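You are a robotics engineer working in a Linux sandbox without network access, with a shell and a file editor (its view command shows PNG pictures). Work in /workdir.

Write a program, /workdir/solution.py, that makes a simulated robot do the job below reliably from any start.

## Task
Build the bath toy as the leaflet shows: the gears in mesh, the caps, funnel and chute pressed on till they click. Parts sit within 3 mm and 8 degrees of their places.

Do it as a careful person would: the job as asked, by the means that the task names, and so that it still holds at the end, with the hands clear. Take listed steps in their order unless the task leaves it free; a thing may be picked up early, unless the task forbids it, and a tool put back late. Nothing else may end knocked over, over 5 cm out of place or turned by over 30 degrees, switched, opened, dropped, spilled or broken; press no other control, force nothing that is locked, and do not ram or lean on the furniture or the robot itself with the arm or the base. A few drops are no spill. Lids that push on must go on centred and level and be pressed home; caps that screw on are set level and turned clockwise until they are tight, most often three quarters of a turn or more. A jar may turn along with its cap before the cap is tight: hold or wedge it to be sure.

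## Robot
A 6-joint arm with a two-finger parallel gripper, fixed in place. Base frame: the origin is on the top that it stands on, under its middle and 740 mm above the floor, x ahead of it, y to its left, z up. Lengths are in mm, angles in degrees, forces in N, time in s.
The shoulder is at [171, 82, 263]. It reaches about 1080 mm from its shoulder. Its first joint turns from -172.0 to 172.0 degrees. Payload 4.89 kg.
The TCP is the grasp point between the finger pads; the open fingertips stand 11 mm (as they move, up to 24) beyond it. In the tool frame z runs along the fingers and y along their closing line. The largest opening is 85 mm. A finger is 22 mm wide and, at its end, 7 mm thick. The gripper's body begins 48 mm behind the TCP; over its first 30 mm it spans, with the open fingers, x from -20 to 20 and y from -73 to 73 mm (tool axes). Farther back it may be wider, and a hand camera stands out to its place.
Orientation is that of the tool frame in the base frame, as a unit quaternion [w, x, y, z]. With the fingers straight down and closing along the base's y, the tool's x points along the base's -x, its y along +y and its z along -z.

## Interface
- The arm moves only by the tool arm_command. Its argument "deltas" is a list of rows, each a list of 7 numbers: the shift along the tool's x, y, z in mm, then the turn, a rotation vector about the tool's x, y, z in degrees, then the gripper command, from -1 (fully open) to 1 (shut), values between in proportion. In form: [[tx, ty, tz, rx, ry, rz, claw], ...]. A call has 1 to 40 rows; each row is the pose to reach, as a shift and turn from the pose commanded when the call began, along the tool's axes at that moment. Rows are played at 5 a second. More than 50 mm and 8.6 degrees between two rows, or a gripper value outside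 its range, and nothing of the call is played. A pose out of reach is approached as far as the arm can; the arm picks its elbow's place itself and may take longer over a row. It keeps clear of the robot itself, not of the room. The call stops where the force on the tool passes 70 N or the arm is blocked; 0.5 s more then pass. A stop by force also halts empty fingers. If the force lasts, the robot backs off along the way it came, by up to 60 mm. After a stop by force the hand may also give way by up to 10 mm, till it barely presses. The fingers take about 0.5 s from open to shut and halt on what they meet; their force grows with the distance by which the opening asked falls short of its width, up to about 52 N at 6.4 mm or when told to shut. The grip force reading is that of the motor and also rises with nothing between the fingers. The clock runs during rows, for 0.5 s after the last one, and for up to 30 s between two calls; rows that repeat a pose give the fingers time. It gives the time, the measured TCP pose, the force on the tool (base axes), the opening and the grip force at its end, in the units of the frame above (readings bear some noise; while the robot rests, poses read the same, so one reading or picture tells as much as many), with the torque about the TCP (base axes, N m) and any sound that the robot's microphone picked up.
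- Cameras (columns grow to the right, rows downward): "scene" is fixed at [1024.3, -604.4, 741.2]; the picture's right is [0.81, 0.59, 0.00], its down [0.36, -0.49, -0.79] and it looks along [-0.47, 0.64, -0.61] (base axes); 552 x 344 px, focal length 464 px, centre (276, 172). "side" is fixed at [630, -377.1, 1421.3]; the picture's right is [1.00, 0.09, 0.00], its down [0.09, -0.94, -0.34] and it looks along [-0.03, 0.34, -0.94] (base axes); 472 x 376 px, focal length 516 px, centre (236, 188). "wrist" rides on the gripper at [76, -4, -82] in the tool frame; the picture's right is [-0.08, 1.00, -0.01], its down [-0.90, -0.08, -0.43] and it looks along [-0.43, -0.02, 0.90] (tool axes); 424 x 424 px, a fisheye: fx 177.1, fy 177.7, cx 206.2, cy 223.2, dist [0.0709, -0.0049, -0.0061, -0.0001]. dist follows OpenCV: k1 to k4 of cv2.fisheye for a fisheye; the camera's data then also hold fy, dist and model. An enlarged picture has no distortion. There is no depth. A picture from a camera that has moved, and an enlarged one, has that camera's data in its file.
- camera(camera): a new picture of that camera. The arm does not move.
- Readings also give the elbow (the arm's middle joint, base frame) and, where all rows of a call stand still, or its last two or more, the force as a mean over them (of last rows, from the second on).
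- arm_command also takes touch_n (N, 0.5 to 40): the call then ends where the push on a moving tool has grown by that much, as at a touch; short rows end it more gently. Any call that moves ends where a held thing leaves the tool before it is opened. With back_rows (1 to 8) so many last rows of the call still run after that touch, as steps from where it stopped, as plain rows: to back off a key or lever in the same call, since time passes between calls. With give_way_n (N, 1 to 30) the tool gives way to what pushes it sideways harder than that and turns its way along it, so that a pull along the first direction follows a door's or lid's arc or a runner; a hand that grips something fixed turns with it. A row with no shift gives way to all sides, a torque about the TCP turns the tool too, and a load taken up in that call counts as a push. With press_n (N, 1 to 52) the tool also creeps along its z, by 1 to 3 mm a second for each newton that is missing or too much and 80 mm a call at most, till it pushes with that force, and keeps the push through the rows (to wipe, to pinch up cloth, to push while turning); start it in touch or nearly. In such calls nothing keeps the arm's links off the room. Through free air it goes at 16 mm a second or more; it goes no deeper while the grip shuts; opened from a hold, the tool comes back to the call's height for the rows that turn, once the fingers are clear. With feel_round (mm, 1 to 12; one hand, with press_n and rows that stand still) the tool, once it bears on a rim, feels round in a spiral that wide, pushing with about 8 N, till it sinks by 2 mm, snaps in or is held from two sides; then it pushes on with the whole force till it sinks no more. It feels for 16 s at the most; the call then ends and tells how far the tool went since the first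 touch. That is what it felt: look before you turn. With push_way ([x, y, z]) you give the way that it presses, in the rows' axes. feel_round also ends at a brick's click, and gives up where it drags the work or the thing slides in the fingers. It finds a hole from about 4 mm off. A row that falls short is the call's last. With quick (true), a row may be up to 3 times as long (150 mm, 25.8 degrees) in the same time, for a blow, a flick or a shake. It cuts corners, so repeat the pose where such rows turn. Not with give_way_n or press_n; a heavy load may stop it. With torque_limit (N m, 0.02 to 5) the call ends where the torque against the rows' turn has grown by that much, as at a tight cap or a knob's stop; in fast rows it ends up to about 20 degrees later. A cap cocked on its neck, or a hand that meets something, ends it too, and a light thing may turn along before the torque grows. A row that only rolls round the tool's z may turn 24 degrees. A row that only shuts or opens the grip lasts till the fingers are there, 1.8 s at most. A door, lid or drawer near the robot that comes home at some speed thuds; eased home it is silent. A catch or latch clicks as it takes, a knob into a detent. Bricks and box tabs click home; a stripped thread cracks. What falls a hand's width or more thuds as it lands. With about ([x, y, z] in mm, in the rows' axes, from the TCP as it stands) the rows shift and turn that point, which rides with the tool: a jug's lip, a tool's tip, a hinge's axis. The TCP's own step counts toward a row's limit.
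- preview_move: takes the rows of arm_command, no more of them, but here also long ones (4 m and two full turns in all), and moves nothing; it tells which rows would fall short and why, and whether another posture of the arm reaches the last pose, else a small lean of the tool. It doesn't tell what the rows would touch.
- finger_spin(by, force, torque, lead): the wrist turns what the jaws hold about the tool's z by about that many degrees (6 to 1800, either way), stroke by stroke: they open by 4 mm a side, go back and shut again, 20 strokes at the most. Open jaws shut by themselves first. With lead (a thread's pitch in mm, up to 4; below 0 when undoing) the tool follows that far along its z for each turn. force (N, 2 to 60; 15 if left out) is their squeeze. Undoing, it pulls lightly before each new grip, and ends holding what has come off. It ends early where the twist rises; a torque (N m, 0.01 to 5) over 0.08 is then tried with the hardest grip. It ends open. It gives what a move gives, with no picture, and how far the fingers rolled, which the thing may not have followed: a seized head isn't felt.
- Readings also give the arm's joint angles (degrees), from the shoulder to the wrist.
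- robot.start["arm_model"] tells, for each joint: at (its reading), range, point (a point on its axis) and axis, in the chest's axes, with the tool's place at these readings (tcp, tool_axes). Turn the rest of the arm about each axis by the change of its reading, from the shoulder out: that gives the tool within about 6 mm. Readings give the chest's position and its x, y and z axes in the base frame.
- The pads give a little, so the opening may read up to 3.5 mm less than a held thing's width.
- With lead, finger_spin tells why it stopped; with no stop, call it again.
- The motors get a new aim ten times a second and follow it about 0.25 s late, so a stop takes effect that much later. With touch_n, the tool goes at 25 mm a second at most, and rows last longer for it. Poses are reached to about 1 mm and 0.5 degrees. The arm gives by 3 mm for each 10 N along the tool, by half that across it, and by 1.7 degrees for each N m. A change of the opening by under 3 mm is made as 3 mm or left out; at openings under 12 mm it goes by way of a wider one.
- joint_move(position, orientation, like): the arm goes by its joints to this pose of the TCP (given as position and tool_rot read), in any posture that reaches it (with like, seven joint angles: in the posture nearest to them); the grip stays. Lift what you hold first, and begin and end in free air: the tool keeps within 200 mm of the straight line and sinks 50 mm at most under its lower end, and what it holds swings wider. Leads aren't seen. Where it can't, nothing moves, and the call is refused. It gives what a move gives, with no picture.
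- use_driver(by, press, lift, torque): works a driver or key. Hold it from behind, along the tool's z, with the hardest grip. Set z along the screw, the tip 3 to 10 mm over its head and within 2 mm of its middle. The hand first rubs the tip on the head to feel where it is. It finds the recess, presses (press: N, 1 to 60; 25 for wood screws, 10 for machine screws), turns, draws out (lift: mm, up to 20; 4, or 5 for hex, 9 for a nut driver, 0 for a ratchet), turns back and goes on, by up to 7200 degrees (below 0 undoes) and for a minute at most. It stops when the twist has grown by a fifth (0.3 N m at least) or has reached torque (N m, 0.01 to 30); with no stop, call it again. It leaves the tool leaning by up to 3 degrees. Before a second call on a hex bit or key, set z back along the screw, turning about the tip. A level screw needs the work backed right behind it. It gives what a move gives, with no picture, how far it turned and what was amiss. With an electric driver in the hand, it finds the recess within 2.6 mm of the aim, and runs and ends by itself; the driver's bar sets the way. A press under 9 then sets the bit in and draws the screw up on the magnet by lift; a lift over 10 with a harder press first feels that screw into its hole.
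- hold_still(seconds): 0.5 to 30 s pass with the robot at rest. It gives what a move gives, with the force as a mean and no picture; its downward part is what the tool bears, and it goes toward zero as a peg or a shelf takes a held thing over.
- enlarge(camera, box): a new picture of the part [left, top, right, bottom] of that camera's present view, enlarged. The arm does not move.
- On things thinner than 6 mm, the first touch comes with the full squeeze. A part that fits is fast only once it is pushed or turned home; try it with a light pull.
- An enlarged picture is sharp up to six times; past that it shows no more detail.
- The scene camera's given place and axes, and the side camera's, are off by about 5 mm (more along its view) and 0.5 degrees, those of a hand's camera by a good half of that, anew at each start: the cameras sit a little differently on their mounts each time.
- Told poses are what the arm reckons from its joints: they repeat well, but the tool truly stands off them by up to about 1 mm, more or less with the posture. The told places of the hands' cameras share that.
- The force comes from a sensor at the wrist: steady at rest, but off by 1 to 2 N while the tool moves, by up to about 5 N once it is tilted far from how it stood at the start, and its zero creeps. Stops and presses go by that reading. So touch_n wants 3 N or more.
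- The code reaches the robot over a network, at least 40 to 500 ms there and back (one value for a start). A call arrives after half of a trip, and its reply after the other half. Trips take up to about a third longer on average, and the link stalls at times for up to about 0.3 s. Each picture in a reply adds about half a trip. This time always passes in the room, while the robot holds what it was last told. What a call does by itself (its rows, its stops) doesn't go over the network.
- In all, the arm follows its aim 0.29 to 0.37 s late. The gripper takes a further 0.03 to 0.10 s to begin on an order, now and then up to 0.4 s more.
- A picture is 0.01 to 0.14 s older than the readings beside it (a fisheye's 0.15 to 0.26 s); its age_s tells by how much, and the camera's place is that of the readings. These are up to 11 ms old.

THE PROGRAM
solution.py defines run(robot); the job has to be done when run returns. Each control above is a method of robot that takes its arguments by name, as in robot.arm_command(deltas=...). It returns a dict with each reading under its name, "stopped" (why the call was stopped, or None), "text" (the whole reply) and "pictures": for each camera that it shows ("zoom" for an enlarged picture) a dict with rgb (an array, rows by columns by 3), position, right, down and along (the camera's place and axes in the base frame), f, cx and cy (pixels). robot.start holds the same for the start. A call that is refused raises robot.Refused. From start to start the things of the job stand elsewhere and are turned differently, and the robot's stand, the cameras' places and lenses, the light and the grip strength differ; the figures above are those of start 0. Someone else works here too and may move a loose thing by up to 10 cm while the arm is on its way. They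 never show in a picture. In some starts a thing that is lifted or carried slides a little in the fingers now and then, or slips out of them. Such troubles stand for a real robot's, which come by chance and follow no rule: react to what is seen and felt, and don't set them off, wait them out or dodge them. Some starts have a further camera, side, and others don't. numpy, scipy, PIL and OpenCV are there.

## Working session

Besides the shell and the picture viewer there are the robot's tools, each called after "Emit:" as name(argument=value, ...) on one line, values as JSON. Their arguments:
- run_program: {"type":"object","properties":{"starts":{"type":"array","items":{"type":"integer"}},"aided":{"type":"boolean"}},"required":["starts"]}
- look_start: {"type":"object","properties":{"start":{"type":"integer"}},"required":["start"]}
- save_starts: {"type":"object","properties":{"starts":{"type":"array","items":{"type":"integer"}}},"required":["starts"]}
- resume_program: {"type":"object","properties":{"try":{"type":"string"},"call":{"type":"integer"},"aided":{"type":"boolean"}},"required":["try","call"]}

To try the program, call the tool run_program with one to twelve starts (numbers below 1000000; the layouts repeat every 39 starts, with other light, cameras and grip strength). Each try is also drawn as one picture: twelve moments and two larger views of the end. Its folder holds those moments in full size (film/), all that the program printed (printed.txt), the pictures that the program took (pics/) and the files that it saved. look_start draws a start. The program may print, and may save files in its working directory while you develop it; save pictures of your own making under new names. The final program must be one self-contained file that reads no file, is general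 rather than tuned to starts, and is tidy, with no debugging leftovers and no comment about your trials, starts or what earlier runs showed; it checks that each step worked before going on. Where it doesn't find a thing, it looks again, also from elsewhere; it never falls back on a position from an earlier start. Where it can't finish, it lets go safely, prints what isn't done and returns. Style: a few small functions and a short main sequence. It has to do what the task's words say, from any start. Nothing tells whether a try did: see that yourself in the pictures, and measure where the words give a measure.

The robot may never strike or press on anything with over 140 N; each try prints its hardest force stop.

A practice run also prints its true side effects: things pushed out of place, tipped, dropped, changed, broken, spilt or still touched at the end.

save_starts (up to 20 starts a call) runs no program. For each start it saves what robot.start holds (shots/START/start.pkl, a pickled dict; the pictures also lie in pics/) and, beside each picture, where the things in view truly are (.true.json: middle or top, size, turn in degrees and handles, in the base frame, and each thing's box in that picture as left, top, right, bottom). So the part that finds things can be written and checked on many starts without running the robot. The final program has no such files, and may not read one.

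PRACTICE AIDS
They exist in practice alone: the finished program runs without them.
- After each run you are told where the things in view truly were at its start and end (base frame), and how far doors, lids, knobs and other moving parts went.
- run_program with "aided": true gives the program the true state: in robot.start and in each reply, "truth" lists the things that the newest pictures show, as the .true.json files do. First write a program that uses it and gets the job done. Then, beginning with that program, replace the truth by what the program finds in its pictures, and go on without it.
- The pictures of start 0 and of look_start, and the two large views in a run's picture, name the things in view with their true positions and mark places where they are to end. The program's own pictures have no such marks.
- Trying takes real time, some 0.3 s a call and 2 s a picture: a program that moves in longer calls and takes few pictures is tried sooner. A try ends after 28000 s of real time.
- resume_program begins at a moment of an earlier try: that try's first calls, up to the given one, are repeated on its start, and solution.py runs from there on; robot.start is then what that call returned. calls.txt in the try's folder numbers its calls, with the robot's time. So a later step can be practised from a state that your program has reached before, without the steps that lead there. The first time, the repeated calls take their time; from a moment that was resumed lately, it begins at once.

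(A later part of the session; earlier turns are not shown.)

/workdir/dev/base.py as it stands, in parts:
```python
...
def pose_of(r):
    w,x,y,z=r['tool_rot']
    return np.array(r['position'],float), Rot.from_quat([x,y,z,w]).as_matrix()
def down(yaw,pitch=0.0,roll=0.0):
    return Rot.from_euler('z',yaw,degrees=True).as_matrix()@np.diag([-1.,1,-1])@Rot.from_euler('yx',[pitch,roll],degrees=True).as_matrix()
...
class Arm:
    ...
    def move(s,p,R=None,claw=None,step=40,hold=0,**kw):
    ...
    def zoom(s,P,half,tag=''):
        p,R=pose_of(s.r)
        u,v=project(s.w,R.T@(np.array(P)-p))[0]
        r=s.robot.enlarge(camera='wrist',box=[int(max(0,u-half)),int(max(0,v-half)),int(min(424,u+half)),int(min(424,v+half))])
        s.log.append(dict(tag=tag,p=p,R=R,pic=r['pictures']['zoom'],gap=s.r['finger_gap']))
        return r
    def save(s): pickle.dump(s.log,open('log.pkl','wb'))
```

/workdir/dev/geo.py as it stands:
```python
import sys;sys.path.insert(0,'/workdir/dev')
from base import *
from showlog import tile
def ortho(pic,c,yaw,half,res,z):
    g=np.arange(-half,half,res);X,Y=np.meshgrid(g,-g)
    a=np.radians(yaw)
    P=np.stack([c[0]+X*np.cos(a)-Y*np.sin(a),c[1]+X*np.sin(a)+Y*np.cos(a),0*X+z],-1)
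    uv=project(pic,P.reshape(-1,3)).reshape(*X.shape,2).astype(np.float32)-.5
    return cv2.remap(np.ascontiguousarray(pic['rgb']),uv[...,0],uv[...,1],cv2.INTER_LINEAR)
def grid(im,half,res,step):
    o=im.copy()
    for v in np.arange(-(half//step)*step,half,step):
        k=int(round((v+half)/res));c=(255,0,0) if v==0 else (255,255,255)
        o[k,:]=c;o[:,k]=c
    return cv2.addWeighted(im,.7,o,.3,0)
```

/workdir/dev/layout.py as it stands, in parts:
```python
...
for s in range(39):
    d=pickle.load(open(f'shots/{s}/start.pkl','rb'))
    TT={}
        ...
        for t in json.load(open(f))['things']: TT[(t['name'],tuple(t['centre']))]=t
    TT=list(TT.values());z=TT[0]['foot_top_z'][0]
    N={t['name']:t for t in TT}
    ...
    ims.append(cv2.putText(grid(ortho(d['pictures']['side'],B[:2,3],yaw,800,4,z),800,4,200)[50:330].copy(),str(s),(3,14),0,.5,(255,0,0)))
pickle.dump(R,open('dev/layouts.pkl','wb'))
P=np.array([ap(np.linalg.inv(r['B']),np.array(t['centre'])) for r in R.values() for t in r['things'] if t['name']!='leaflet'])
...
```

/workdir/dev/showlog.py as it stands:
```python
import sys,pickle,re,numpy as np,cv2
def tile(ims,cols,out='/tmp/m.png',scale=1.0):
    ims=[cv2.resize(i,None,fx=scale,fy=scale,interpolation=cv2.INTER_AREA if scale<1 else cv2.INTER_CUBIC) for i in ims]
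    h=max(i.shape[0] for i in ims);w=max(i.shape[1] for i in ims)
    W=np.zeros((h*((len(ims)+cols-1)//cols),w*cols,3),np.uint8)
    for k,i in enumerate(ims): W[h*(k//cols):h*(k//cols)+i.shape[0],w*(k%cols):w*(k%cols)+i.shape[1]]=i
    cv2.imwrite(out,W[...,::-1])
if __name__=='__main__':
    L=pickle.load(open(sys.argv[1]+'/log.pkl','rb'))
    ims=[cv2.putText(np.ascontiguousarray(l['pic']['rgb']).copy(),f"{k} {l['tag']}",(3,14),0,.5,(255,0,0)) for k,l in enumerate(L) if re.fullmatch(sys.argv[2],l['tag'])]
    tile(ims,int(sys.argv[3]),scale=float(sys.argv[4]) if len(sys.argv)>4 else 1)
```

View /tmp/m.png

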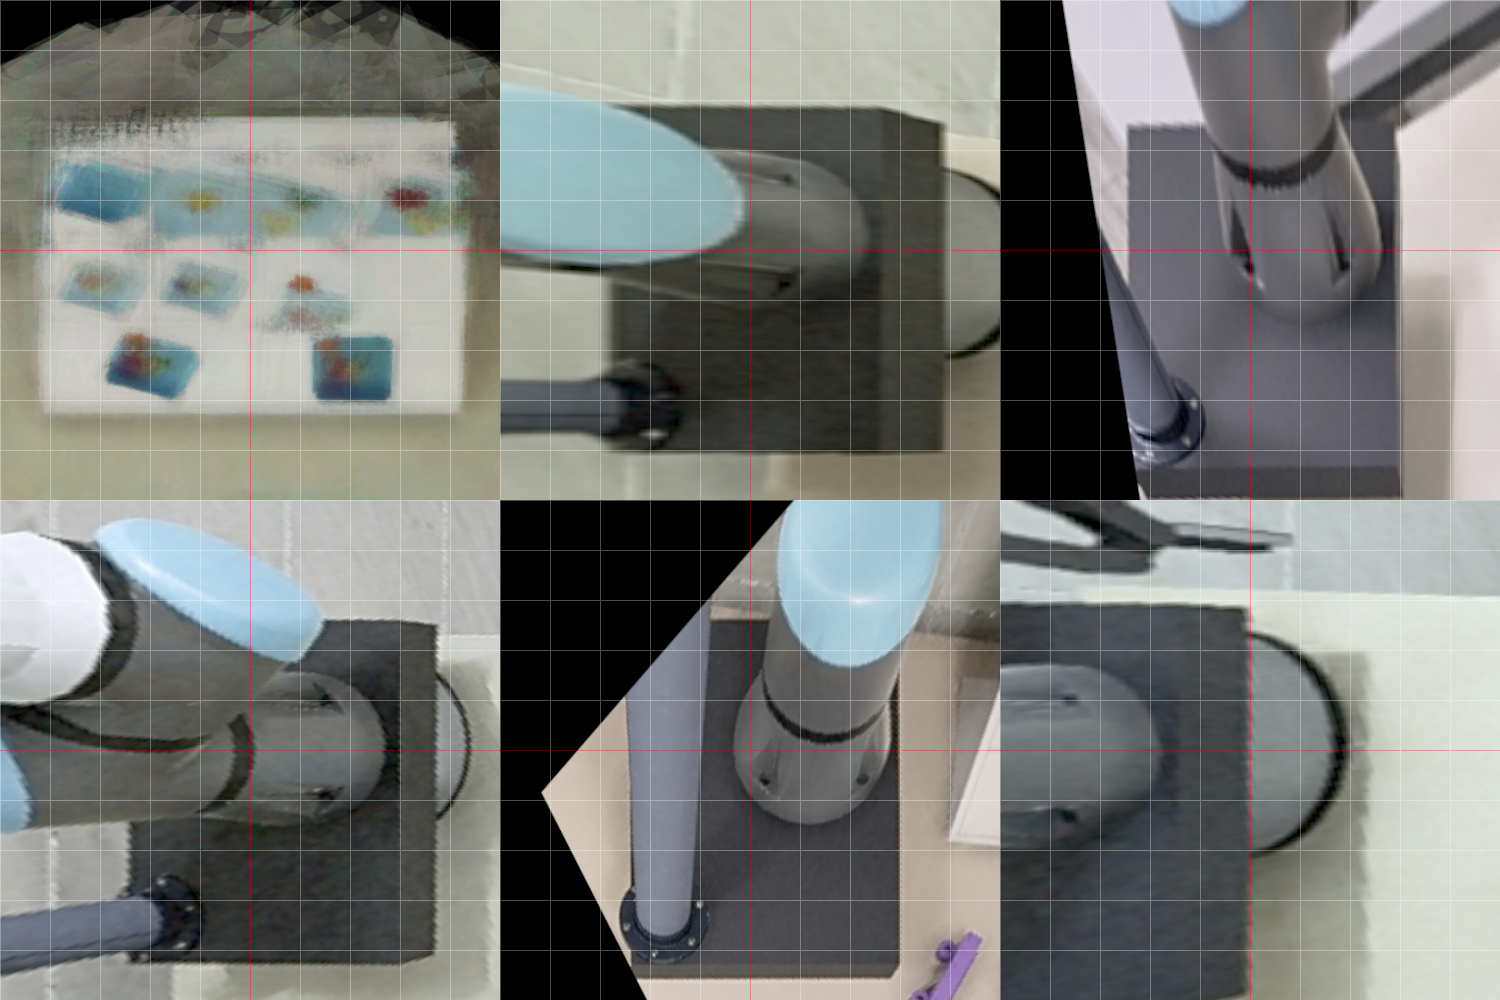

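```bash
cd /workdir; cat > dev/e3.py <<'E'
def T(x=0,y=0,z=0,yaw=0,rx=0,ry=0):
    M=np.eye(4);M[:3,:3]=Rot.from_euler('ZXY',[yaw,rx,ry],degrees=True).as_matrix();M[:3,3]=x,y,z;return M
B=T(589.86,119.1,17,-12.92)
PEG=np.array([(-47.1,5.1),(3.2,-11.3),(41.2,31),(-103.2,67.1),(-35.2,67.1),(-83.3,-68),(-25,-82.5)])
KN={'stopped','text','t','position','tool_rot','wrist_force','wrist_torque','finger_gap','grasp_force','joint angles','elbow',"joints allow a turn about the tool's z of",'chest position','chest axes','pictures'}
def pr(tag,r): print(tag,r['t'],r['position'],r['wrist_force'],r['wrist_torque'],r['finger_gap'],r['stopped'],{k:v for k,v in r.items() if k not in KN})
def fine(a,p,R):
    a.move(p,R,hold=1)
    for k in range(3):
        a.p,a.R=pose_of(a.r)
        print('  err',(a.p-p).round(1),Rot.from_matrix(R.T@a.R).as_rotvec(degrees=True).round(2))
        if k<2: a.move(p,R,hold=1)
def cl(g): return 1-2*g/85
def job(a,tag,P,yaw,z,w,Q,yaw2,z0,z1,press):
    a.move([*a.p[:2],140]);a.move([*P,140],down(yaw),claw=cl(w+16))
    fine(a,np.array([*P,z+20]),down(yaw))
    pr('open',a.move([*P,z],hold=1))
    pr(tag+' grip',a.move([*P,z],claw=1,hold=3))
    a.move([*P,130])
    q=(B@[*Q,0,1])[:2]
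    a.move([*q,130],down(yaw2))
    fine(a,np.array([*q,17+z+z0+3]),down(yaw2))
    a.zoom(a.p-[0,0,25],70,tag+'_over')
    pr('touch',a.move([*q,17+z+z1-3],step=3,touch_n=6))
    if press:
        r=a.robot.arm_command(deltas=[[0,0,0,0,0,0,1]]*4,press_n=15);pr('p15',r)
        r=a.robot.arm_command(deltas=[[0,0,0,0,0,0,1]]*4,press_n=30);pr('p30',r)
        r=a.robot.arm_command(deltas=[[0,0,0,0,0,0,1]]*6,press_n=50);pr('p50',r)
        r=a.robot.arm_command(deltas=[[0,0,0,0,0,0,1]]*4,press_n=2);pr('p2',r)
        a.r=r
    a.p,a.R=pose_of(a.r)
    a.zoom(a.p-[0,0,25],70,tag+'_in')
    pr('rel',a.move(a.p,claw=cl(w+8),hold=2))
    pr('up',a.move([*q,130]))
    a.zoom([*q,30],60,tag+'_after')
def run(robot):
    a=Arm(robot)
    job(a,'lg',[723.6,69.7],-13,46,22,PEG[1],-13,44.5,0,0)
    d=PEG[2]-PEG[1];b=np.degrees(np.arctan2(d[1],d[0]))-12.92
    want=b+180+15-(146.5-b)*16/12
    job(a,'sg',[433.8,-97.6],0,42,22,PEG[2],(want-122+15)%30-15,44.5,0,0)
    d=PEG[0]-PEG[1];b=np.degrees(np.arctan2(d[1],d[0]))-12.92
    want=b+180+18-(146.5-b)*16/10
    job(a,'pw',[960.3,79.8],0,48,22,PEG[0],(want-166+18)%36-18,44.5,0,0)
    job(a,'hc',[866.7,170],0,27,24,PEG[1],0,44.5,34.5,1)
    job(a,'tf',[338.8,229.3],-44.3,32,44,(-69.2,73),-12.92,12,0,1)
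    a.save()
E
cat dev/base.py dev/e3.py > solution.py
```

```text
(no output)
```

Emit:
run_program(starts=[0])

```text
start 0: the program ran to its end; ended at 137 s after 98 calls; force stops 0; side effects: none; picture: runs/006_start0/film.png
truly, at the start (base frame, mm): paddle wheel middle [960.0, 80.0, 17.0], turned 166.0 degrees; large gear middle [724.0, 70.0, 17.0], turned 147.0 degrees; small gear middle [434.0, -98.0, 17.0], turned 122.0 degrees; hub cap middle [235.0, 299.0, 8.0], turned -19.0 degrees; hub cap middle [880.0, 45.0, 8.0], turned 155.0 degrees; hub cap middle [867.0, 170.0, 8.0], turned 54.0 degrees; toy funnel middle [339.0, 229.0, 15.0], turned -44.0 degrees; water chute middle [186.0, 48.0, 14.0], turned -107.0 degrees
truly, at the end (base frame, mm): paddle wheel middle [545.0, 134.0, 35.0], turned 175.0 degrees; large gear middle [648.0, 83.0, 36.0], turned 22.0 degrees; small gear middle [637.0, 140.0, 35.0], turned 111.0 degrees; hub cap middle [235.0, 299.0, 8.0], turned -19.0 degrees; hub cap middle [880.0, 45.0, 8.0], turned 155.0 degrees; hub cap middle [590.0, 108.0, 61.0], turned 68.0 degrees; toy funnel middle [538.0, 206.0, 33.0], turned -13.0 degrees; water chute middle [186.0, 48.0, 14.0], turned -107.0 degrees; leaflet middle [720.0, 440.0, 134.0], turned -9.0 degrees
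.2 stopped in row 4: the force on the tool changed by as much as was asked; the commanded pose now lies on the row's line, as far along as the tool got {'stopped in row 4': "the force on the tool changed by as much as was asked; the commanded pose now lies on the row's line, as far along as the tool got"}
p15 97.7 [590.4, 107.9, 81.7] [-4.7, 0.1, 16.2] [0.05, 0.12, 0.01] 24.2 None {'mean force': [-3.75, 0.24, 12.01]}
p30 99.3 [590.0, 107.8, 80.6] [-9.6, 0.2, 28.9] [0.01, 0.16, -0.04] 24.2 None {'mean force': [-8.75, 0.24, 26.36], 'heard': 'snap'}
p50 101.3 [593.1, 107.7, 63.9] [-4.6, 1.7, 33.7] [-0.01, 0.08, 0.0] 23.8 None {'mean force': [-6.05, 1.11, 33.18]}
p2 103.0 [593.0, 107.6, 63.8] [5.6, 1.7, 0.9] [-0.01, -0.03, -0.01] 23.8 None {'mean force': [3.58, 1.84, 7.09]}
rel 105.3 [593.0, 107.7, 63.8] [-0.1, 0.0, 0.0] [-0.01, -0.02, 0.03] 32.4 None {'mean force': [-0.16, -0.04, 0.19]}
up 106.5 [588.0, 106.9, 129.0] [0.0, 0.6, -0.7] [-0.08, 0.0, -0.02] 32.4 None {}
  err [-2.4 -0.1 -0.2] [ 0.24  0.28 -0.25]
  err [-0.5  0.2 -0.2] [-0.23  0.34  0.26]
  err [ 0.3 -0.4  0.4] [-0.24 -0.28  0.26]
open 115.5 [337.9, 229.1, 32.1] [-0.1, 0.5, -0.2] [-0.06, -0.02, 0.02] 60.5 None {}
tf grip 117.3 [337.9, 229.0, 32.3] [-0.1, -0.2, -0.5] [0.03, -0.01, 0.01] 44.1 None {'mean force': [-0.05, 0.03, -0.21]}
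  err [-0.1  0.7 -0.8] [ 0.47  0.06 -0.06]
  err [-0.   0.7  0.4] [-0.21  0.14 -0.18]
  err [ 0.4 -0.   0.3] [ 0.2  -0.25 -0.06]
touch 126.5 [538.8, 205.7, 59.5] [-0.5, 0.4, 0.3] [0.02, 0.03, 0.02] 44.1 stopped in row 4: the force on the tool changed by as much as was asked; the commanded pose now lies on the row's line, as far along as the tool got {'stopped in row 4': "the force on the tool changed by as much as was asked; the commanded pose now lies on the row's line, as far along as the tool got"}
p15 128.1 [537.6, 206.0, 50.4] [-10.1, 0.8, 7.3] [-0.01, -0.25, 0.13] 44.1 None {'mean force': [-4.54, 1.36, 4.48], 'heard': 'snap'}
p30 129.7 [537.6, 206.0, 50.3] [-14.8, -0.6, 30.5] [-0.14, 0.06, 0.02] 44.1 None {'mean force': [-13.09, -0.63, 25.69]}
p50 131.7 [538.2, 205.9, 47.9] [-17.0, -1.8, 47.3] [-0.39, 0.23, -0.02] 43.7 None {'mean force': [-17.89, -1.28, 45.64]}
p2 133.3 [538.2, 205.9, 47.7] [-3.2, 5.9, 2.7] [0.28, 0.11, 0.05] 43.7 None {'mean force': [-5.56, 2.92, 11.07]}
rel 135.6 [538.2, 205.9, 47.6] [0.3, 0.5, -0.2] [-0.02, 0.04, 0.02] 52.3 None {'mean force': [-0.29, 0.55, -0.24]}
up 137.0 [539.7, 204.3, 129.9] [0.0, 0.1, -1.1] [0.0, 0.0, -0.02] 52.3 None {}
```

```bash
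cd /workdir; d=$(ls -d runs/* | tail -1); head -38 $d/printed.txt; python3 dev/showlog.py $d '.*_(over|after)' 5 0.8
```

```text
  err [-0.2 -0.2  0. ] [ 0.11 -0.01 -0.14]
  err [-0.2 -0.2 -0.1] [ 0.11 -0.01 -0.14]
  err [0.7 0.6 0. ] [ 0.11 -0.01 -0.14]
open 10.4 [723.5, 69.5, 45.8] [0.1, 0.5, 0.2] [-0.07, 0.0, 0.02] 38.2 None {}
lg grip 12.2 [723.4, 69.5, 45.9] [0.1, 0.2, 0.4] [-0.03, -0.02, 0.03] 20.7 None {'mean force': [-0.08, 0.41, 0.32]}
  err [-0.8  0.4  3.2] [-0.29  0.49  0.44]
  err [0.4 0.3 2.7] [-0.03 -0.23 -0.14]
  err [0.9 0.2 2. ] [-0.24 -0.09 -0.14]
touch 20.7 [591.5, 106.9, 109.2] [0.1, -0.2, -0.6] [0.02, 0.03, -0.01] 20.3 stopped in row 4: the force on the tool changed by as much as was asked; the commanded pose now lies on the row's line, as far along as the tool got {'stopped in row 4': "the force on the tool changed by as much as was asked; the commanded pose now lies on the row's line, as far along as the tool got"}
rel 22.6 [590.5, 106.4, 109.8] [0.1, 0.0, -0.6] [0.02, 0.01, 0.0] 30.4 None {'mean force': [0.03, -0.06, -0.7]}
up 23.6 [588.8, 107.6, 131.0] [-0.4, -0.2, -0.9] [0.02, -0.04, 0.0] 30.4 None {}
  err [-1.9  0.1  0.9] [0.11 0.11 0.11]
  err [0.3 0.4 0.1] [0.11 0.   0.11]
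  err [-0.4 -0.1 -0.1] [0.11 0.   0.11]
open 32.1 [434.0, -97.3, 41.9] [-0.2, -0.1, -0.5] [0.01, -0.03, 0.0] 38.2 None {}
sg grip 34.1 [434.1, -97.4, 42.0] [-0.6, -0.2, 0.7] [0.01, -0.08, -0.01] 21.4 None {'mean force': [-0.3, -0.16, 0.01]}
  err [-0.8  0.8  1.9] [-0.13 -0.22 -0.23]
  err [ 0.1 -0.3 -0.4] [-0.13 -0.22 -0.23]
  err [ 0.2 -0.3  0.5] [-0.07  0.47  0.34]
touch 46.5 [637.4, 140.3, 60.1] [-0.4, 0.2, 0.4] [-0.04, -0.07, 0.01] 21.1 stopped in row 18: the force on the tool changed by as much as was asked; the commanded pose now lies on the row's line, as far along as the tool got {'stopped in row 18': "the force on the tool changed by as much as was asked; the commanded pose now lies on the row's line, as far along as the tool got"}
rel 48.4 [637.4, 140.3, 60.0] [-0.6, 0.1, -0.4] [-0.02, -0.09, 0.01] 30.0 None {'mean force': [-0.23, 0.16, -0.22]}
up 49.6 [636.6, 139.7, 129.9] [0.0, 0.1, -0.6] [0.0, -0.01, -0.03] 30.0 None {}
  err [-0.1  0.6  0.6] [ 0.11  0.11 -0.11]
  err [ 0.6 -0.4  0.4] [ 0.    0.11 -0.11]
  err [-0.4  0.5 -0.1] [-0.34 -0.34 -0.11]
open 58.5 [960.1, 79.8, 47.5] [0.4, 0.2, 0.1] [-0.03, 0.04, 0.01] 37.8 None {}
pw grip 60.3 [960.1, 79.8, 47.6] [-0.2, 0.6, 0.2] [-0.1, -0.04, 0.0] 21.1 None {'mean force': [0.07, 0.46, 0.16]}
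  err [-0.1  2.  -0.2] [ 0.12 -0.11  0.47]
  err [ 0.1 -0.7 -0.4] [ 0.12 -0.11  0.01]
  err [-0.2  0.4  0.2] [-0.14  0.57  0.01]
touch 72.9 [545.4, 134.4, 65.8] [-0.9, 0.5, 0.9] [-0.08, -0.07, 0.02] 21.1 stopped in row 17: the force on the tool changed by as much as was asked; the commanded pose now lies on the row's line, as far along as the tool got {'stopped in row 17': "the force on the tool changed by as much as was asked; the commanded pose now lies on the row's line, as far along as the tool got"}
rel 74.8 [545.4, 134.5, 65.8] [-0.1, -0.1, 0.2] [0.01, -0.03, 0.02] 30.0 None {'mean force': [-0.22, 0.22, 0.26]}
up 76.0 [544.6, 134.7, 129.8] [0.4, 0.4, -0.7] [-0.07, 0.05, -0.01] 30.0 None {}
  err [0.1 1.6 1. ] [ 0.11 -0.11 -0.46]
  err [-0.3  0.3 -0.2] [ 0.11 -0.11  0.11]
  err [ 0.5 -0.5 -0.1] [ 0.11 -0.11  0.11]
open 85.1 [866.2, 169.9, 27.1] [-0.2, 0.2, -0.2] [-0.03, -0.03, 0.0] 40.2 None {}
hc grip 86.9 [866.3, 169.9, 27.6] [0.5, 0.8, 1.0] [-0.07, 0.03, 0.01] 24.2 None {'mean force': [-0.07, 0.41, 0.72]}
```

View /tmp/m.png

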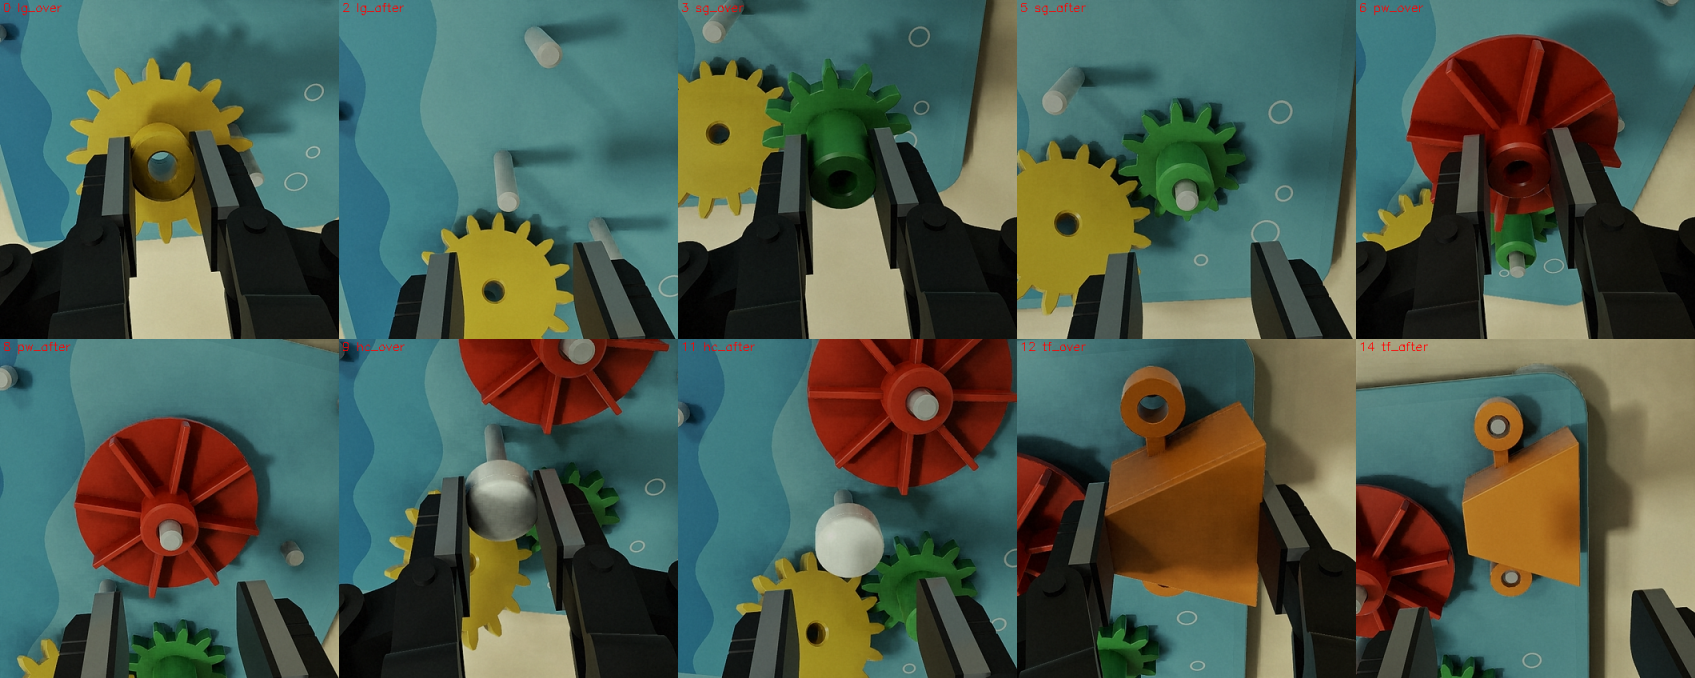

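```bash
cd /workdir; cat > dev/a_shapes.py <<'E'
"""Builds the bath toy: large gear, small gear, paddle wheel, three caps, chute, funnel.

Things are found by fitting the outlines of their shapes to pictures. A shape is a list of
convex solids, each given by its corners; a pose is a 4 x 4 matrix. Units: mm, degrees, N.
"""
from dataclasses import dataclass
from itertools import product

import cv2
import numpy as np
from scipy.ndimage import gaussian_filter1d
from scipy.optimize import least_squares, minimize
from scipy.spatial import ConvexHull
from scipy.spatial.transform import Rotation


class Trouble(Exception):
    """A step did not work."""


# ---------------------------------------------------------------- geometry

inv, norm = np.linalg.inv, np.linalg.norm
DOWN = np.diag([-1.0, 1, -1, 1])  # the tool with its fingers straight down


def frame(x=0, y=0, z=0, yaw=0, pitch=0, roll=0):
    pose = np.eye(4)
    pose[:3, :3] = Rotation.from_euler("ZYX", [yaw, pitch, roll], degrees=True).as_matrix()
    pose[:3, 3] = x, y, z
    return pose


def put(pose, points):
    return np.asarray(points, float) @ pose[:3, :3].T + pose[:3, 3]


def placed(pose, shape):
    return [put(pose, solid) for solid in shape]


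def wrap(angle, period=360):
    return (angle + period / 2) % period - period / 2


def bearing(vector):
    return np.degrees(np.arctan2(vector[1], vector[0]))


def turn_of(pose):
    return Rotation.from_matrix(pose[:3, :3]).as_rotvec(degrees=True)


def tilt_of(pose):
    return np.degrees(np.arccos(np.clip(pose[2, 2], -1, 1)))


def share(pose, part):
    """That part of the pose's shift and turn."""
    result = frame(*pose[:3, 3] * part)
    result[:3, :3] = Rotation.from_rotvec(turn_of(pose) * part, degrees=True).as_matrix()
    return result


def prism(corners, low, high):
    return np.array([[x, y, z] for z in (low, high) for x, y in corners], float)


def box(xs, ys, zs):
    return np.array(list(product(xs, ys, zs)), float)


def lathe(profile, x=0, y=0, sides=32):
    """A round solid from (radius, height) pairs."""
    angles = np.arange(sides) * 2 * np.pi / sides
    return np.array([[x + r * np.cos(a), y + r * np.sin(a), z] for r, z in profile for a in angles])


class Obstacles:
    """Convex solids, for asking how far balls (x, y, z, radius) stay from them."""

    def __init__(self, solids):
        faces = [np.unique(ConvexHull(s).equations.round(4), axis=0) for s in solids]
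        self.firsts = np.cumsum([0] + [len(f) for f in faces[:-1]])
        self.faces = np.concatenate(faces).astype(np.float32)

    def clearance(self, balls):
        beyond = np.c_[balls[:, :3], np.ones(len(balls))].astype(np.float32) @ self.faces.T
        return (np.maximum.reduceat(beyond, self.firsts, axis=1).min(1) - balls[:, 3]).min()


# ---------------------------------------------------------------- the toy at its nominal size

DECK, AXLE, PEG = 18, 44.5, 11.7  # heights: the board's top; axles and pegs above it
WHEEL_AXLE, MIDDLE_AXLE, SMALL_AXLE = (-47.1, 5.1), (3.2, -11.3), (41.2, 31.0)
AXLES = [MIDDLE_AXLE, SMALL_AXLE, WHEEL_AXLE]
PEGS = [(-103.2, 67.15), (-35.2, 67.15), (-83.3, -68.0), (-25.0, -82.5)]
SLAB = [np.concatenate([lathe([(18, 12.5), (18, DECK)], x, y)
                        for x, y in product((-101.75, 101.75), (-85.7, 85.7))])]
POSTS = [lathe([(4, DECK), (4, DECK + height - 1.2), (2.8, DECK + height)], *place)
         for places, height in ((AXLES, AXLE), (PEGS, PEG)) for place in places]

LEAFLET_FACE = frame(roll=62)  # from the middle of its foot
LEAFLET = [np.r_[put(LEAFLET_FACE, box((-212, 212), (0, 300), (0,))), box((-212, 212), (195,), (0,))]]
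LEAFLET_DRAWINGS = [(-188, -105, 195, 250), (-102, 95, 180, 240), (112, 205, 180, 235),
                    (-188, -112, 103, 150), (-85, -12, 103, 150), (18, 100, 85, 125),
                    (-143, -52, 15, 75), (63, 142, 13, 77)]  # left, right, bottom, top

HUB = lathe([(10.9, 0), (10.9, 33), (9.9, 34)])
CAP = [lathe([(12, 0), (12, 12.3), (10.4, 15), (9, 16)])]
WHEEL = [HUB, lathe([(20, 0), (20, 9)]), lathe([(37.8, 9.3), (37.8, 12.5)], sides=48)] + [
    put(frame(yaw=45 * k), box((0, 37.3), (-1.1, 1.1), (12.5, 22.2))) for k in range(8)]


def gear(teeth):
    r = 2 * teeth
    flank = [(r - 5.5, 2.8), (r, 2.35), (r + 3.2, 0.8)]
    tooth = prism([(x, side * y) for x, y in flank for side in (-1, 1)], 0, 7.7)
    return [HUB, lathe([(r - 4.5, 0), (r - 4.5, 7.7)])] + [
        put(frame(yaw=360 * k / teeth), tooth) for k in range(teeth)]


def eyes(apart):
    return [lathe([(9.5, 0), (9.5, 12)], x) for x in (-apart / 2, apart / 2)]


FUNNEL = eyes(68) + [prism([(-29.7, 27.8), (29.7, 27.8), (10.9, -16.2), (-10.9, -16.2)], 0, 30),
                     box((-30, 30), (-2.5, 2.5), (0, 11.5))]
CHUTE = eyes(60) + [box((-48, 48), (12, 15), (0, 28))] + [
    box((-48, 48), (12, 30), zs) for zs in ((0, 3), (25, 28))] + [
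    box((x - 2.5, x + 2.5), (5, 13), (0, 11.5)) for x in (-30, 30)]

E
cat > dev/b_vision.py <<'E'

# ---------------------------------------------------------------- pictures

def camera_pose(picture):
    pose = np.eye(4)
    pose[:3] = np.c_[picture["right"], picture["down"], picture["along"], picture["position"]]
    return pose


class View:
    """A picture without distortion. The solids in `hiding` stand before what is sought in it."""

    def __init__(self, picture, mount=np.eye(4), hiding=()):
        self.pose = camera_pose(picture) @ mount
        self.f, self.centre = picture["f"], np.array([picture["cx"], picture["cy"]]) - 0.5
        rgb = cv2.GaussianBlur(np.asarray(picture["rgb"], np.float32), (0, 0), 0.8)
        self.hue, self.saturation, self.value = cv2.split(cv2.cvtColor(rgb / 255, cv2.COLOR_RGB2HSV))
        light = (rgb + 8).sum(2, keepdims=True)
        self.colour = np.dstack([(rgb + 8) / light, np.log(light)])  # red, green, blue shares; light
        self.free = ~self.cover(hiding)

    def project(self, points, mount=np.eye(4)):
        local = put(inv(self.pose @ mount), points)
        return local[..., :2] / np.maximum(local[..., 2:], 5) * self.f + self.centre

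    def onto(self, pixels, height):
        """Where the pixels' rays meet the level plane at that height."""
        rays = np.c_[(np.asarray(pixels) - self.centre) / self.f, np.ones(len(pixels))] @ self.pose[:3, :3].T
        return self.pose[:3, 3] + rays * (height - self.pose[2, 3]) / np.minimum(rays[:, 2:], -1e-3)

    def cover(self, shape):
        mask = np.zeros(self.hue.shape, np.uint8)
        for solid in shape:
            cv2.fillConvexPoly(mask, cv2.convexHull(self.project(solid).round().astype(np.int32)), 1)
        return mask > 0


def sample(image, pixels):
    """The image's values at rows of pixels; zero outside it."""
    return cv2.remap(np.asarray(image, np.float32), pixels.astype(np.float32), None, cv2.INTER_LINEAR)


def contours(mask):
    mask = cv2.morphologyEx(mask.astype(np.uint8), cv2.MORPH_OPEN, np.ones((3, 3)))
    return [c[:, 0] for c in cv2.findContours(mask, cv2.RETR_EXTERNAL, cv2.CHAIN_APPROX_NONE)[0] if len(c) > 20]


def outline(view, shape):
    """Points on the shape's silhouette, and its outward normals in the picture."""
    points, normals, hulls = [], [], []
    for solid in shape:
        pixels = view.project(solid)
        ring = cv2.convexHull(pixels.astype(np.float32), returnPoints=False)[:, 0]
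        ring = np.r_[ring, ring[0]]
        sides = np.diff(pixels[ring], axis=0)
        lengths = norm(sides, axis=1) + 1e-9
        outward = np.c_[sides[:, 1], -sides[:, 0]] / lengths[:, None]
        hulls.append((outward, (outward * pixels[ring[:-1]]).sum(1)))
        run = np.r_[0, np.cumsum(lengths)]
        stops = np.arange(2, run[-1], max(4, run[-1] / 400))
        points.append(np.stack([np.interp(stops, run, c) for c in solid[ring].T], 1))
        normals.append(outward[np.searchsorted(run, stops) - 1])
    points, normals = np.concatenate(points), np.concatenate(normals)
    outside = view.project(points) + 2 * normals
    bare = np.all([(outside @ n.T - offsets).max(1) > 0 for n, offsets in hulls], axis=0)
    return points[bare], normals[bare]


def edges(view, shape, reach):
    """Seeks the edge of the shape's colour within `reach` pixels of its outline.

    Gives the outline's visible points, their normals, the edge's pixels and its strengths.
    """
    points, normals = outline(view, shape)
    steps = np.arange(-reach - 2, reach + 2.1, 0.5)
    lines = view.project(points)[:, None] + steps[:, None] * normals[:, None]
    seen = sample(view.free, lines).min(1) > 0.99 if len(lines) else np.zeros(0, bool)
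    if not seen.any():
        return points[:0], normals[:0], normals[:0], np.zeros(0)
    points, normals, lines = points[seen], normals[seen], lines[seen]
    colours = sample(view.colour, lines)
    unlike = norm(colours[..., :3] - np.median(colours[:, :len(steps) // 2 - 3, :3], axis=(0, 1)), axis=2)
    rise = gaussian_filter1d(unlike, 1.5, order=1) + 0.03 * abs(gaussian_filter1d(colours[..., 3], 1.5, order=1))
    rows, peak = np.arange(len(rise)), rise[:, 3:-3].argmax(1) + 3
    before, top, after = (rise[rows, peak + k] for k in (-1, 0, 1))
    fine = np.clip((before - after) / (before - 2 * top + after - 1e-9), -2, 2) / 4
    return points, normals, lines[rows, peak] + fine[:, None] * normals, top


def refine(shapes, pose, views, slack, reaches=(16, 10, 6, 4, 3)):
    """Fits the shapes' outlines to the views. Gives their pose, their scale and the camera's shift.

    `slack` tells how far each may be off: the pose (as for frame), the scale, the camera's pose.
    """
    slack = np.r_[slack, np.zeros(13 - len(slack))]

    def unpack(x):
        x = x * slack
        return pose @ frame(*x[:6]), 1 + x[6], frame(*x[7:])

    def as_seen(x, view):
        at, scale, mount = x
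        return view.pose @ inv(view.pose @ mount) @ at @ np.diag([scale, scale, scale, 1])

    def misses(x):
        state = unpack(x)
        return np.concatenate([x] + [((view.project(put(as_seen(state, view), points)) - pixels) * normals).sum(1)
                                     for view, points, normals, pixels in found])

    x = np.zeros(13)
    for reach in reaches:
        found = []
        for view, shape in product(views, shapes):
            at = as_seen(unpack(x), view)
            points, normals, pixels, strength = edges(view, placed(at, shape), reach)
            if len(points):
                clear = strength > 0.3 * np.percentile(strength, 70)
                found.append((view, put(inv(at), points[clear]), normals[clear], pixels[clear]))
        x = least_squares(misses, x, loss="cauchy", f_scale=reach / 4, max_nfev=12).x
    return unpack(x)


def agreement(view, shape):
    """The share of the shape's visible outline that has an edge on it."""
    points, _, pixels, strength = edges(view, shape, 8)
    return np.sum((norm(view.project(points) - pixels, axis=1) < 2) & (strength > 0.001)) / max(len(points), 25)


def spot_board(view):
    """The rough pose and scale of the board, from its blue patch; None if the view has none."""
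    blue = (abs(view.hue - 188) < 50) & (view.saturation > 0.2) & (view.value > 0.2)
    for contour in sorted(contours(blue & view.free), key=len, reverse=True):
        rim = view.onto(contour, DECK - 5)[:, :2].astype(np.float32)
        middle, sides, yaw = cv2.minAreaRect(rim)
        if abs(max(sides) - 245) < 45 and abs(min(sides) - 212) < 40 and cv2.contourArea(rim) > 0.75 * np.prod(sides):
            poses = [frame(*middle, -5, yaw + turn) for turn in (0, 90, 180, 270)]
            waves = box(range(-80, 81, 10), (-85,), (DECK,))
            pose = min(poses, key=lambda p: sample(view.colour, view.project(put(p, waves))[None])[0, :, 0].mean())
            return refine([SLAB], pose, [view], [20, 20, 0, 10, 0, 0, 0.1], (8, 5, 3))[:2]
    return None


def spot_leaflet(views, board):
    """The leaflet's solid behind the board, from the pattern of its blue drawings, and how well it fits."""
    grid = box(range(-200, 201, 12), range(6, 290, 12), (0,))
    drawn = np.any([(grid[:, 0] > left) & (grid[:, 0] < right) & (grid[:, 1] > bottom) & (grid[:, 1] < top)
                    for left, right, bottom, top in LEAFLET_DRAWINGS], axis=0)
    blues = [cv2.GaussianBlur(-view.colour[..., 0], (0, 0), 1.5) for view in views]

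    def stand(x):
        return board @ frame(100 * x[0], 100 * x[1], 0, 20 * x[2]) @ np.diag([1 + 0.1 * np.tanh(x[3])] * 3 + [1])

    def misfit(x):
        total = 0
        for view, blue in zip(views, blues):
            pixels = view.project(put(stand(x) @ LEAFLET_FACE, grid))[None]
            values = sample(blue, pixels)[0]
            seen = values < -0.05
            if drawn[seen].sum() > 40 and not drawn[seen].all():
                values = np.clip(values[seen] - np.median(values[seen]), -0.01, 0.05)
                total -= seen.mean() * np.nan_to_num(np.corrcoef(values, drawn[seen])[0, 1])
        return total

    guess = min(product(np.arange(-2.5, 2.6, 0.25), np.arange(0.6, 3.7, 0.25), np.arange(-1.2, 1.3, 0.4), [0]), key=misfit)
    best = minimize(misfit, guess, method="Nelder-Mead",
                    options={"initial_simplex": guess + 0.25 * np.eye(5, 4), "xatol": 0.01})
    return placed(stand(best.x), LEAFLET), -best.fun

E
cat > /tmp/v.py <<'E'
import sys,pickle,time;sys.path.insert(0,'dev')
from showlog import tile
exec(open('dev/a_shapes.py').read()+open('dev/b_vision.py').read())
R=pickle.load(open('dev/layouts.pkl','rb'))
ims=[]
for s in range(39):
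    d=pickle.load(open(f'shots/{s}/start.pkl','rb'));t=time.time()
    v=View(d['pictures']['scene']);b=spot_board(v);b2=spot_board(View(d['pictures']['side']))
    if b is None: print(s,'none',b2 is None);continue
    e=inv(R[s]['B'])@b[0]
    L,q=spot_leaflet([v],b[0]);L=L[0];c=(L[0]+L[2]+L[4]+L[5])/4;yaw=bearing(L[2]-L[0]);sc=norm(L[2]-L[0])/424
    l=[t for t in R[s]['things'] if t['name']=='leaflet']
    print(s,e[:2,3].round(),round(bearing(e[:,0])),round(b[1]/R[s]['sc'],2),b2 is not None,'leaf',round(q,2),l and ((c-l[0]['centre'])[:2].round().tolist(),round(wrap(yaw-l[0]['yaw'])),round(sc*420-l[0]['size'][0])),round(time.time()-t,1))
    X,Y=np.meshgrid(np.arange(-220,220,1.),np.arange(310,-10,-1.))
    P=put(frame(*(L[0]+L[2])/2,yaw)@LEAFLET_FACE,np.stack([X,Y,0*X],-1)*sc)
    ims.append(sample(d['pictures']['scene']['rgb'],v.project(P)).astype(np.uint8))
np.save('dev/leaf.npy',np.median(ims,0))
tile(ims+[np.median(ims,0).astype(np.uint8)],8,scale=.5)
E
python3 /tmp/v.py
```

```text
0 [-3.  4.] 0 1.01 True leaf 0.66 [] 0.3
1 [-4. -4.] 0 1.0 True leaf 0.64 [] 0.3
2 [-3. -2.] 0 0.99 True leaf 0.65 [] 0.3
3 [-1. -1.] 0 1.0 True leaf 0.61 ([9.0, 4.0], 0, -3) 0.3
4 [-6. -5.] 0 0.99 True leaf 0.62 ([9.0, -2.0], 1, 11) 0.3
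5 [-2. -2.] 0 1.0 True leaf 0.65 [] 0.3
6 [-1. -0.] 0 1.0 True leaf 0.62 [] 0.3
7 [2. 2.] 0 1.02 True leaf 0.66 [] 0.3
8 [1. 1.] 0 1.01 True leaf 0.64 [] 0.3
9 [ 0. -0.] 0 1.0 True leaf 0.63 [] 0.3
10 [-5. -2.] 1 1.0 True leaf 0.61 ([-4.0, 6.0], 1, 15) 0.3
11 [ 1. -2.] 0 1.0 True leaf 0.64 [] 0.3
12 [ 0. -1.] 0 1.0 False leaf 0.68 ([-1.0, 12.0], 1, 7) 0.3
13 [7. 3.] 0 1.01 True leaf 0.6 ([-2.0, -14.0], 1, 17) 0.3
14 [-4.  0.] 0 1.01 True leaf 0.59 ([0.0, -16.0], 1, 12) 0.3
15 [ 5. -2.] -1 1.01 True leaf 0.66 ([-2.0, 1.0], 1, 12) 0.3
16 [-3.  3.] 0 1.03 True leaf 0.63 [] 0.3
17 [ 1. -1.] 0 1.0 True leaf 0.63 [] 0.3
18 [-3. -2.] 0 1.01 True leaf 0.64 [] 0.3
19 [3. 4.] -1 1.02 True leaf 0.61 ([8.0, -17.0], 1, 19) 0.3
20 [1. 1.] 1 1.0 True leaf 0.61 ([4.0, -12.0], 1, 13) 0.3
21 [-3. -3.] 0 1.01 True leaf 0.64 [] 0.3
22 [-2. -2.] 0 0.99 True leaf 0.6 ([7.0, 10.0], 0, 13) 0.3
23 [-3.  4.] 0 1.0 True leaf 0.66 ([8.0, -8.0], 1, 12) 0.3
24 [4. 2.] 0 1.02 True leaf 0.63 ([-33.0, 13.0], 1, 20) 0.3
25 [-0.  2.] 0 1.02 True leaf 0.64 [] 0.3
26 [-1.  1.] 0 1.01 True leaf 0.66 ([3.0, 14.0], 1, 11) 0.3
27 [-1. -1.] 0 1.0 True leaf 0.65 ([-8.0, 4.0], 1, 12) 0.3
28 [2. 1.] 0 1.01 True leaf 0.64 ([-2.0, -7.0], 1, 20) 0.3
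29 [ 1. -2.] 0 1.0 False leaf 0.61 ([-3.0, -3.0], 1, 20) 0.3
30 [ 1. -2.] 0 0.99 True leaf 0.65 ([5.0, -5.0], 2, 9) 0.3
31 [ 4. -3.] 0 1.01 True leaf 0.65 [] 0.3
32 [7. 1.] 0 1.0 True leaf 0.59 ([-9.0, -5.0], 0, 9) 0.3
33 [1. 3.] 0 1.02 True leaf 0.67 ([21.0, 19.0], 0, 18) 0.3
34 [ 1. -0.] 0 1.02 True leaf 0.59 ([-4.0, 8.0], 1, 25) 0.3
35 [-1. -1.] 0 1.01 True leaf 0.65 [] 0.3
36 [6. 4.] 0 1.0 False leaf 0.63 ([-17.0, -11.0], 3, 17) 0.3
37 [-5. -1.] 0 1.0 True leaf 0.66 ([2.0, -2.0], 1, 13) 0.3
38 [ -9. -10.] 0 0.98 True leaf 0.65 ([20.0, 5.0], 1, 12) 0.3
```

View /tmp/m.png

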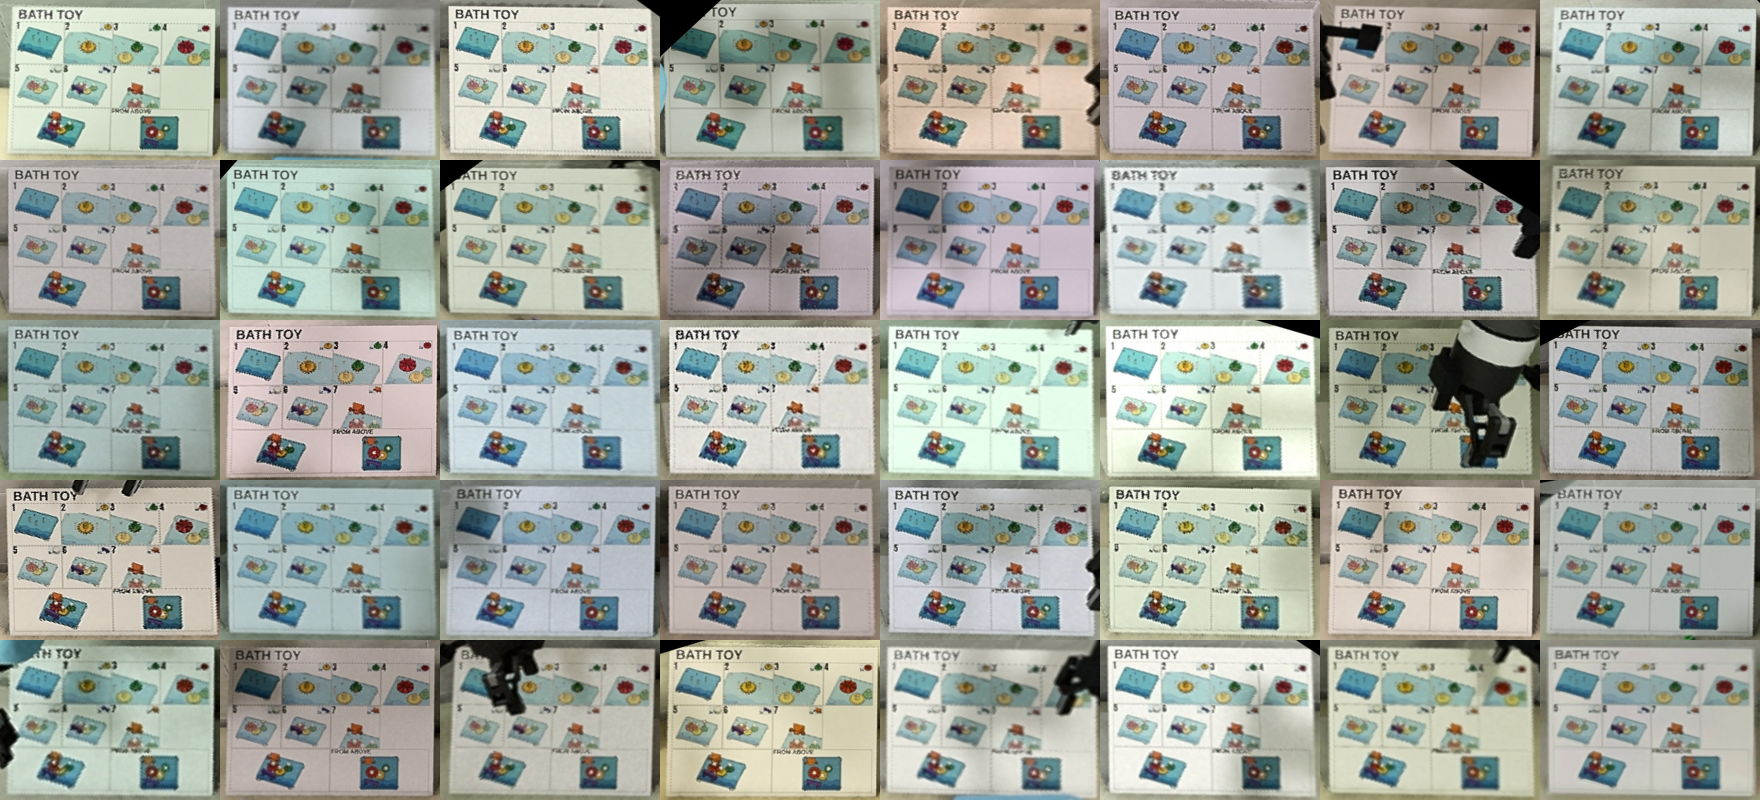

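```bash
cd /workdir; cat > /tmp/v.py <<'E'
import sys,pickle,time;sys.path.insert(0,'dev')
from showlog import tile
from geo import grid as GR
exec(open('dev/a_shapes.py').read()+open('dev/b_vision.py').read())
R=pickle.load(open('dev/layouts.pkl','rb'))
S=[]
for s in range(39):
    d=pickle.load(open(f'shots/{s}/start.pkl','rb'))
    l=[t for t in R[s]['things'] if t['name']=='leaflet']
    if l:
        for c in('scene','side'): S.append((l[0],View(d['pictures'][c]),d['pictures'][c]['rgb']))
def ims(x,st,rgb=False):
    X,Y=np.meshgrid(np.arange(-250,250,st),np.arange(400,-100,-st));o=[]
    for l,v,im in S:
        sc=l['size'][0]/420
        P=put(frame(*l['centre'][:2],l['foot_top_z'][0],l['yaw'])@frame(0,x[0]*sc,roll=x[1]),np.stack([X,Y,0*X],-1)*sc)
        o.append(sample(im if rgb else v.colour[...,0],v.project(P)))
    return np.array(o)
def f(x):
    o=ims(x,4.)[:,35:97,14:-14];o=o-np.median(o,(1,2),keepdims=True);return np.minimum(abs(o-np.median(o,0)),.03).mean()
r=minimize(f,[-96,62],method='Nelder-Mead',options=dict(xatol=.2));print(r.x,r.fun,f([-96,62]))
tile([GR(np.median(ims(r.x,.625,True),0).astype(np.uint8),250,.625,50)],1)
E
python3 /tmp/v.py
```

```text
[-123.72378845   54.64803066] 0.009914381429553032 0.010205355
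```

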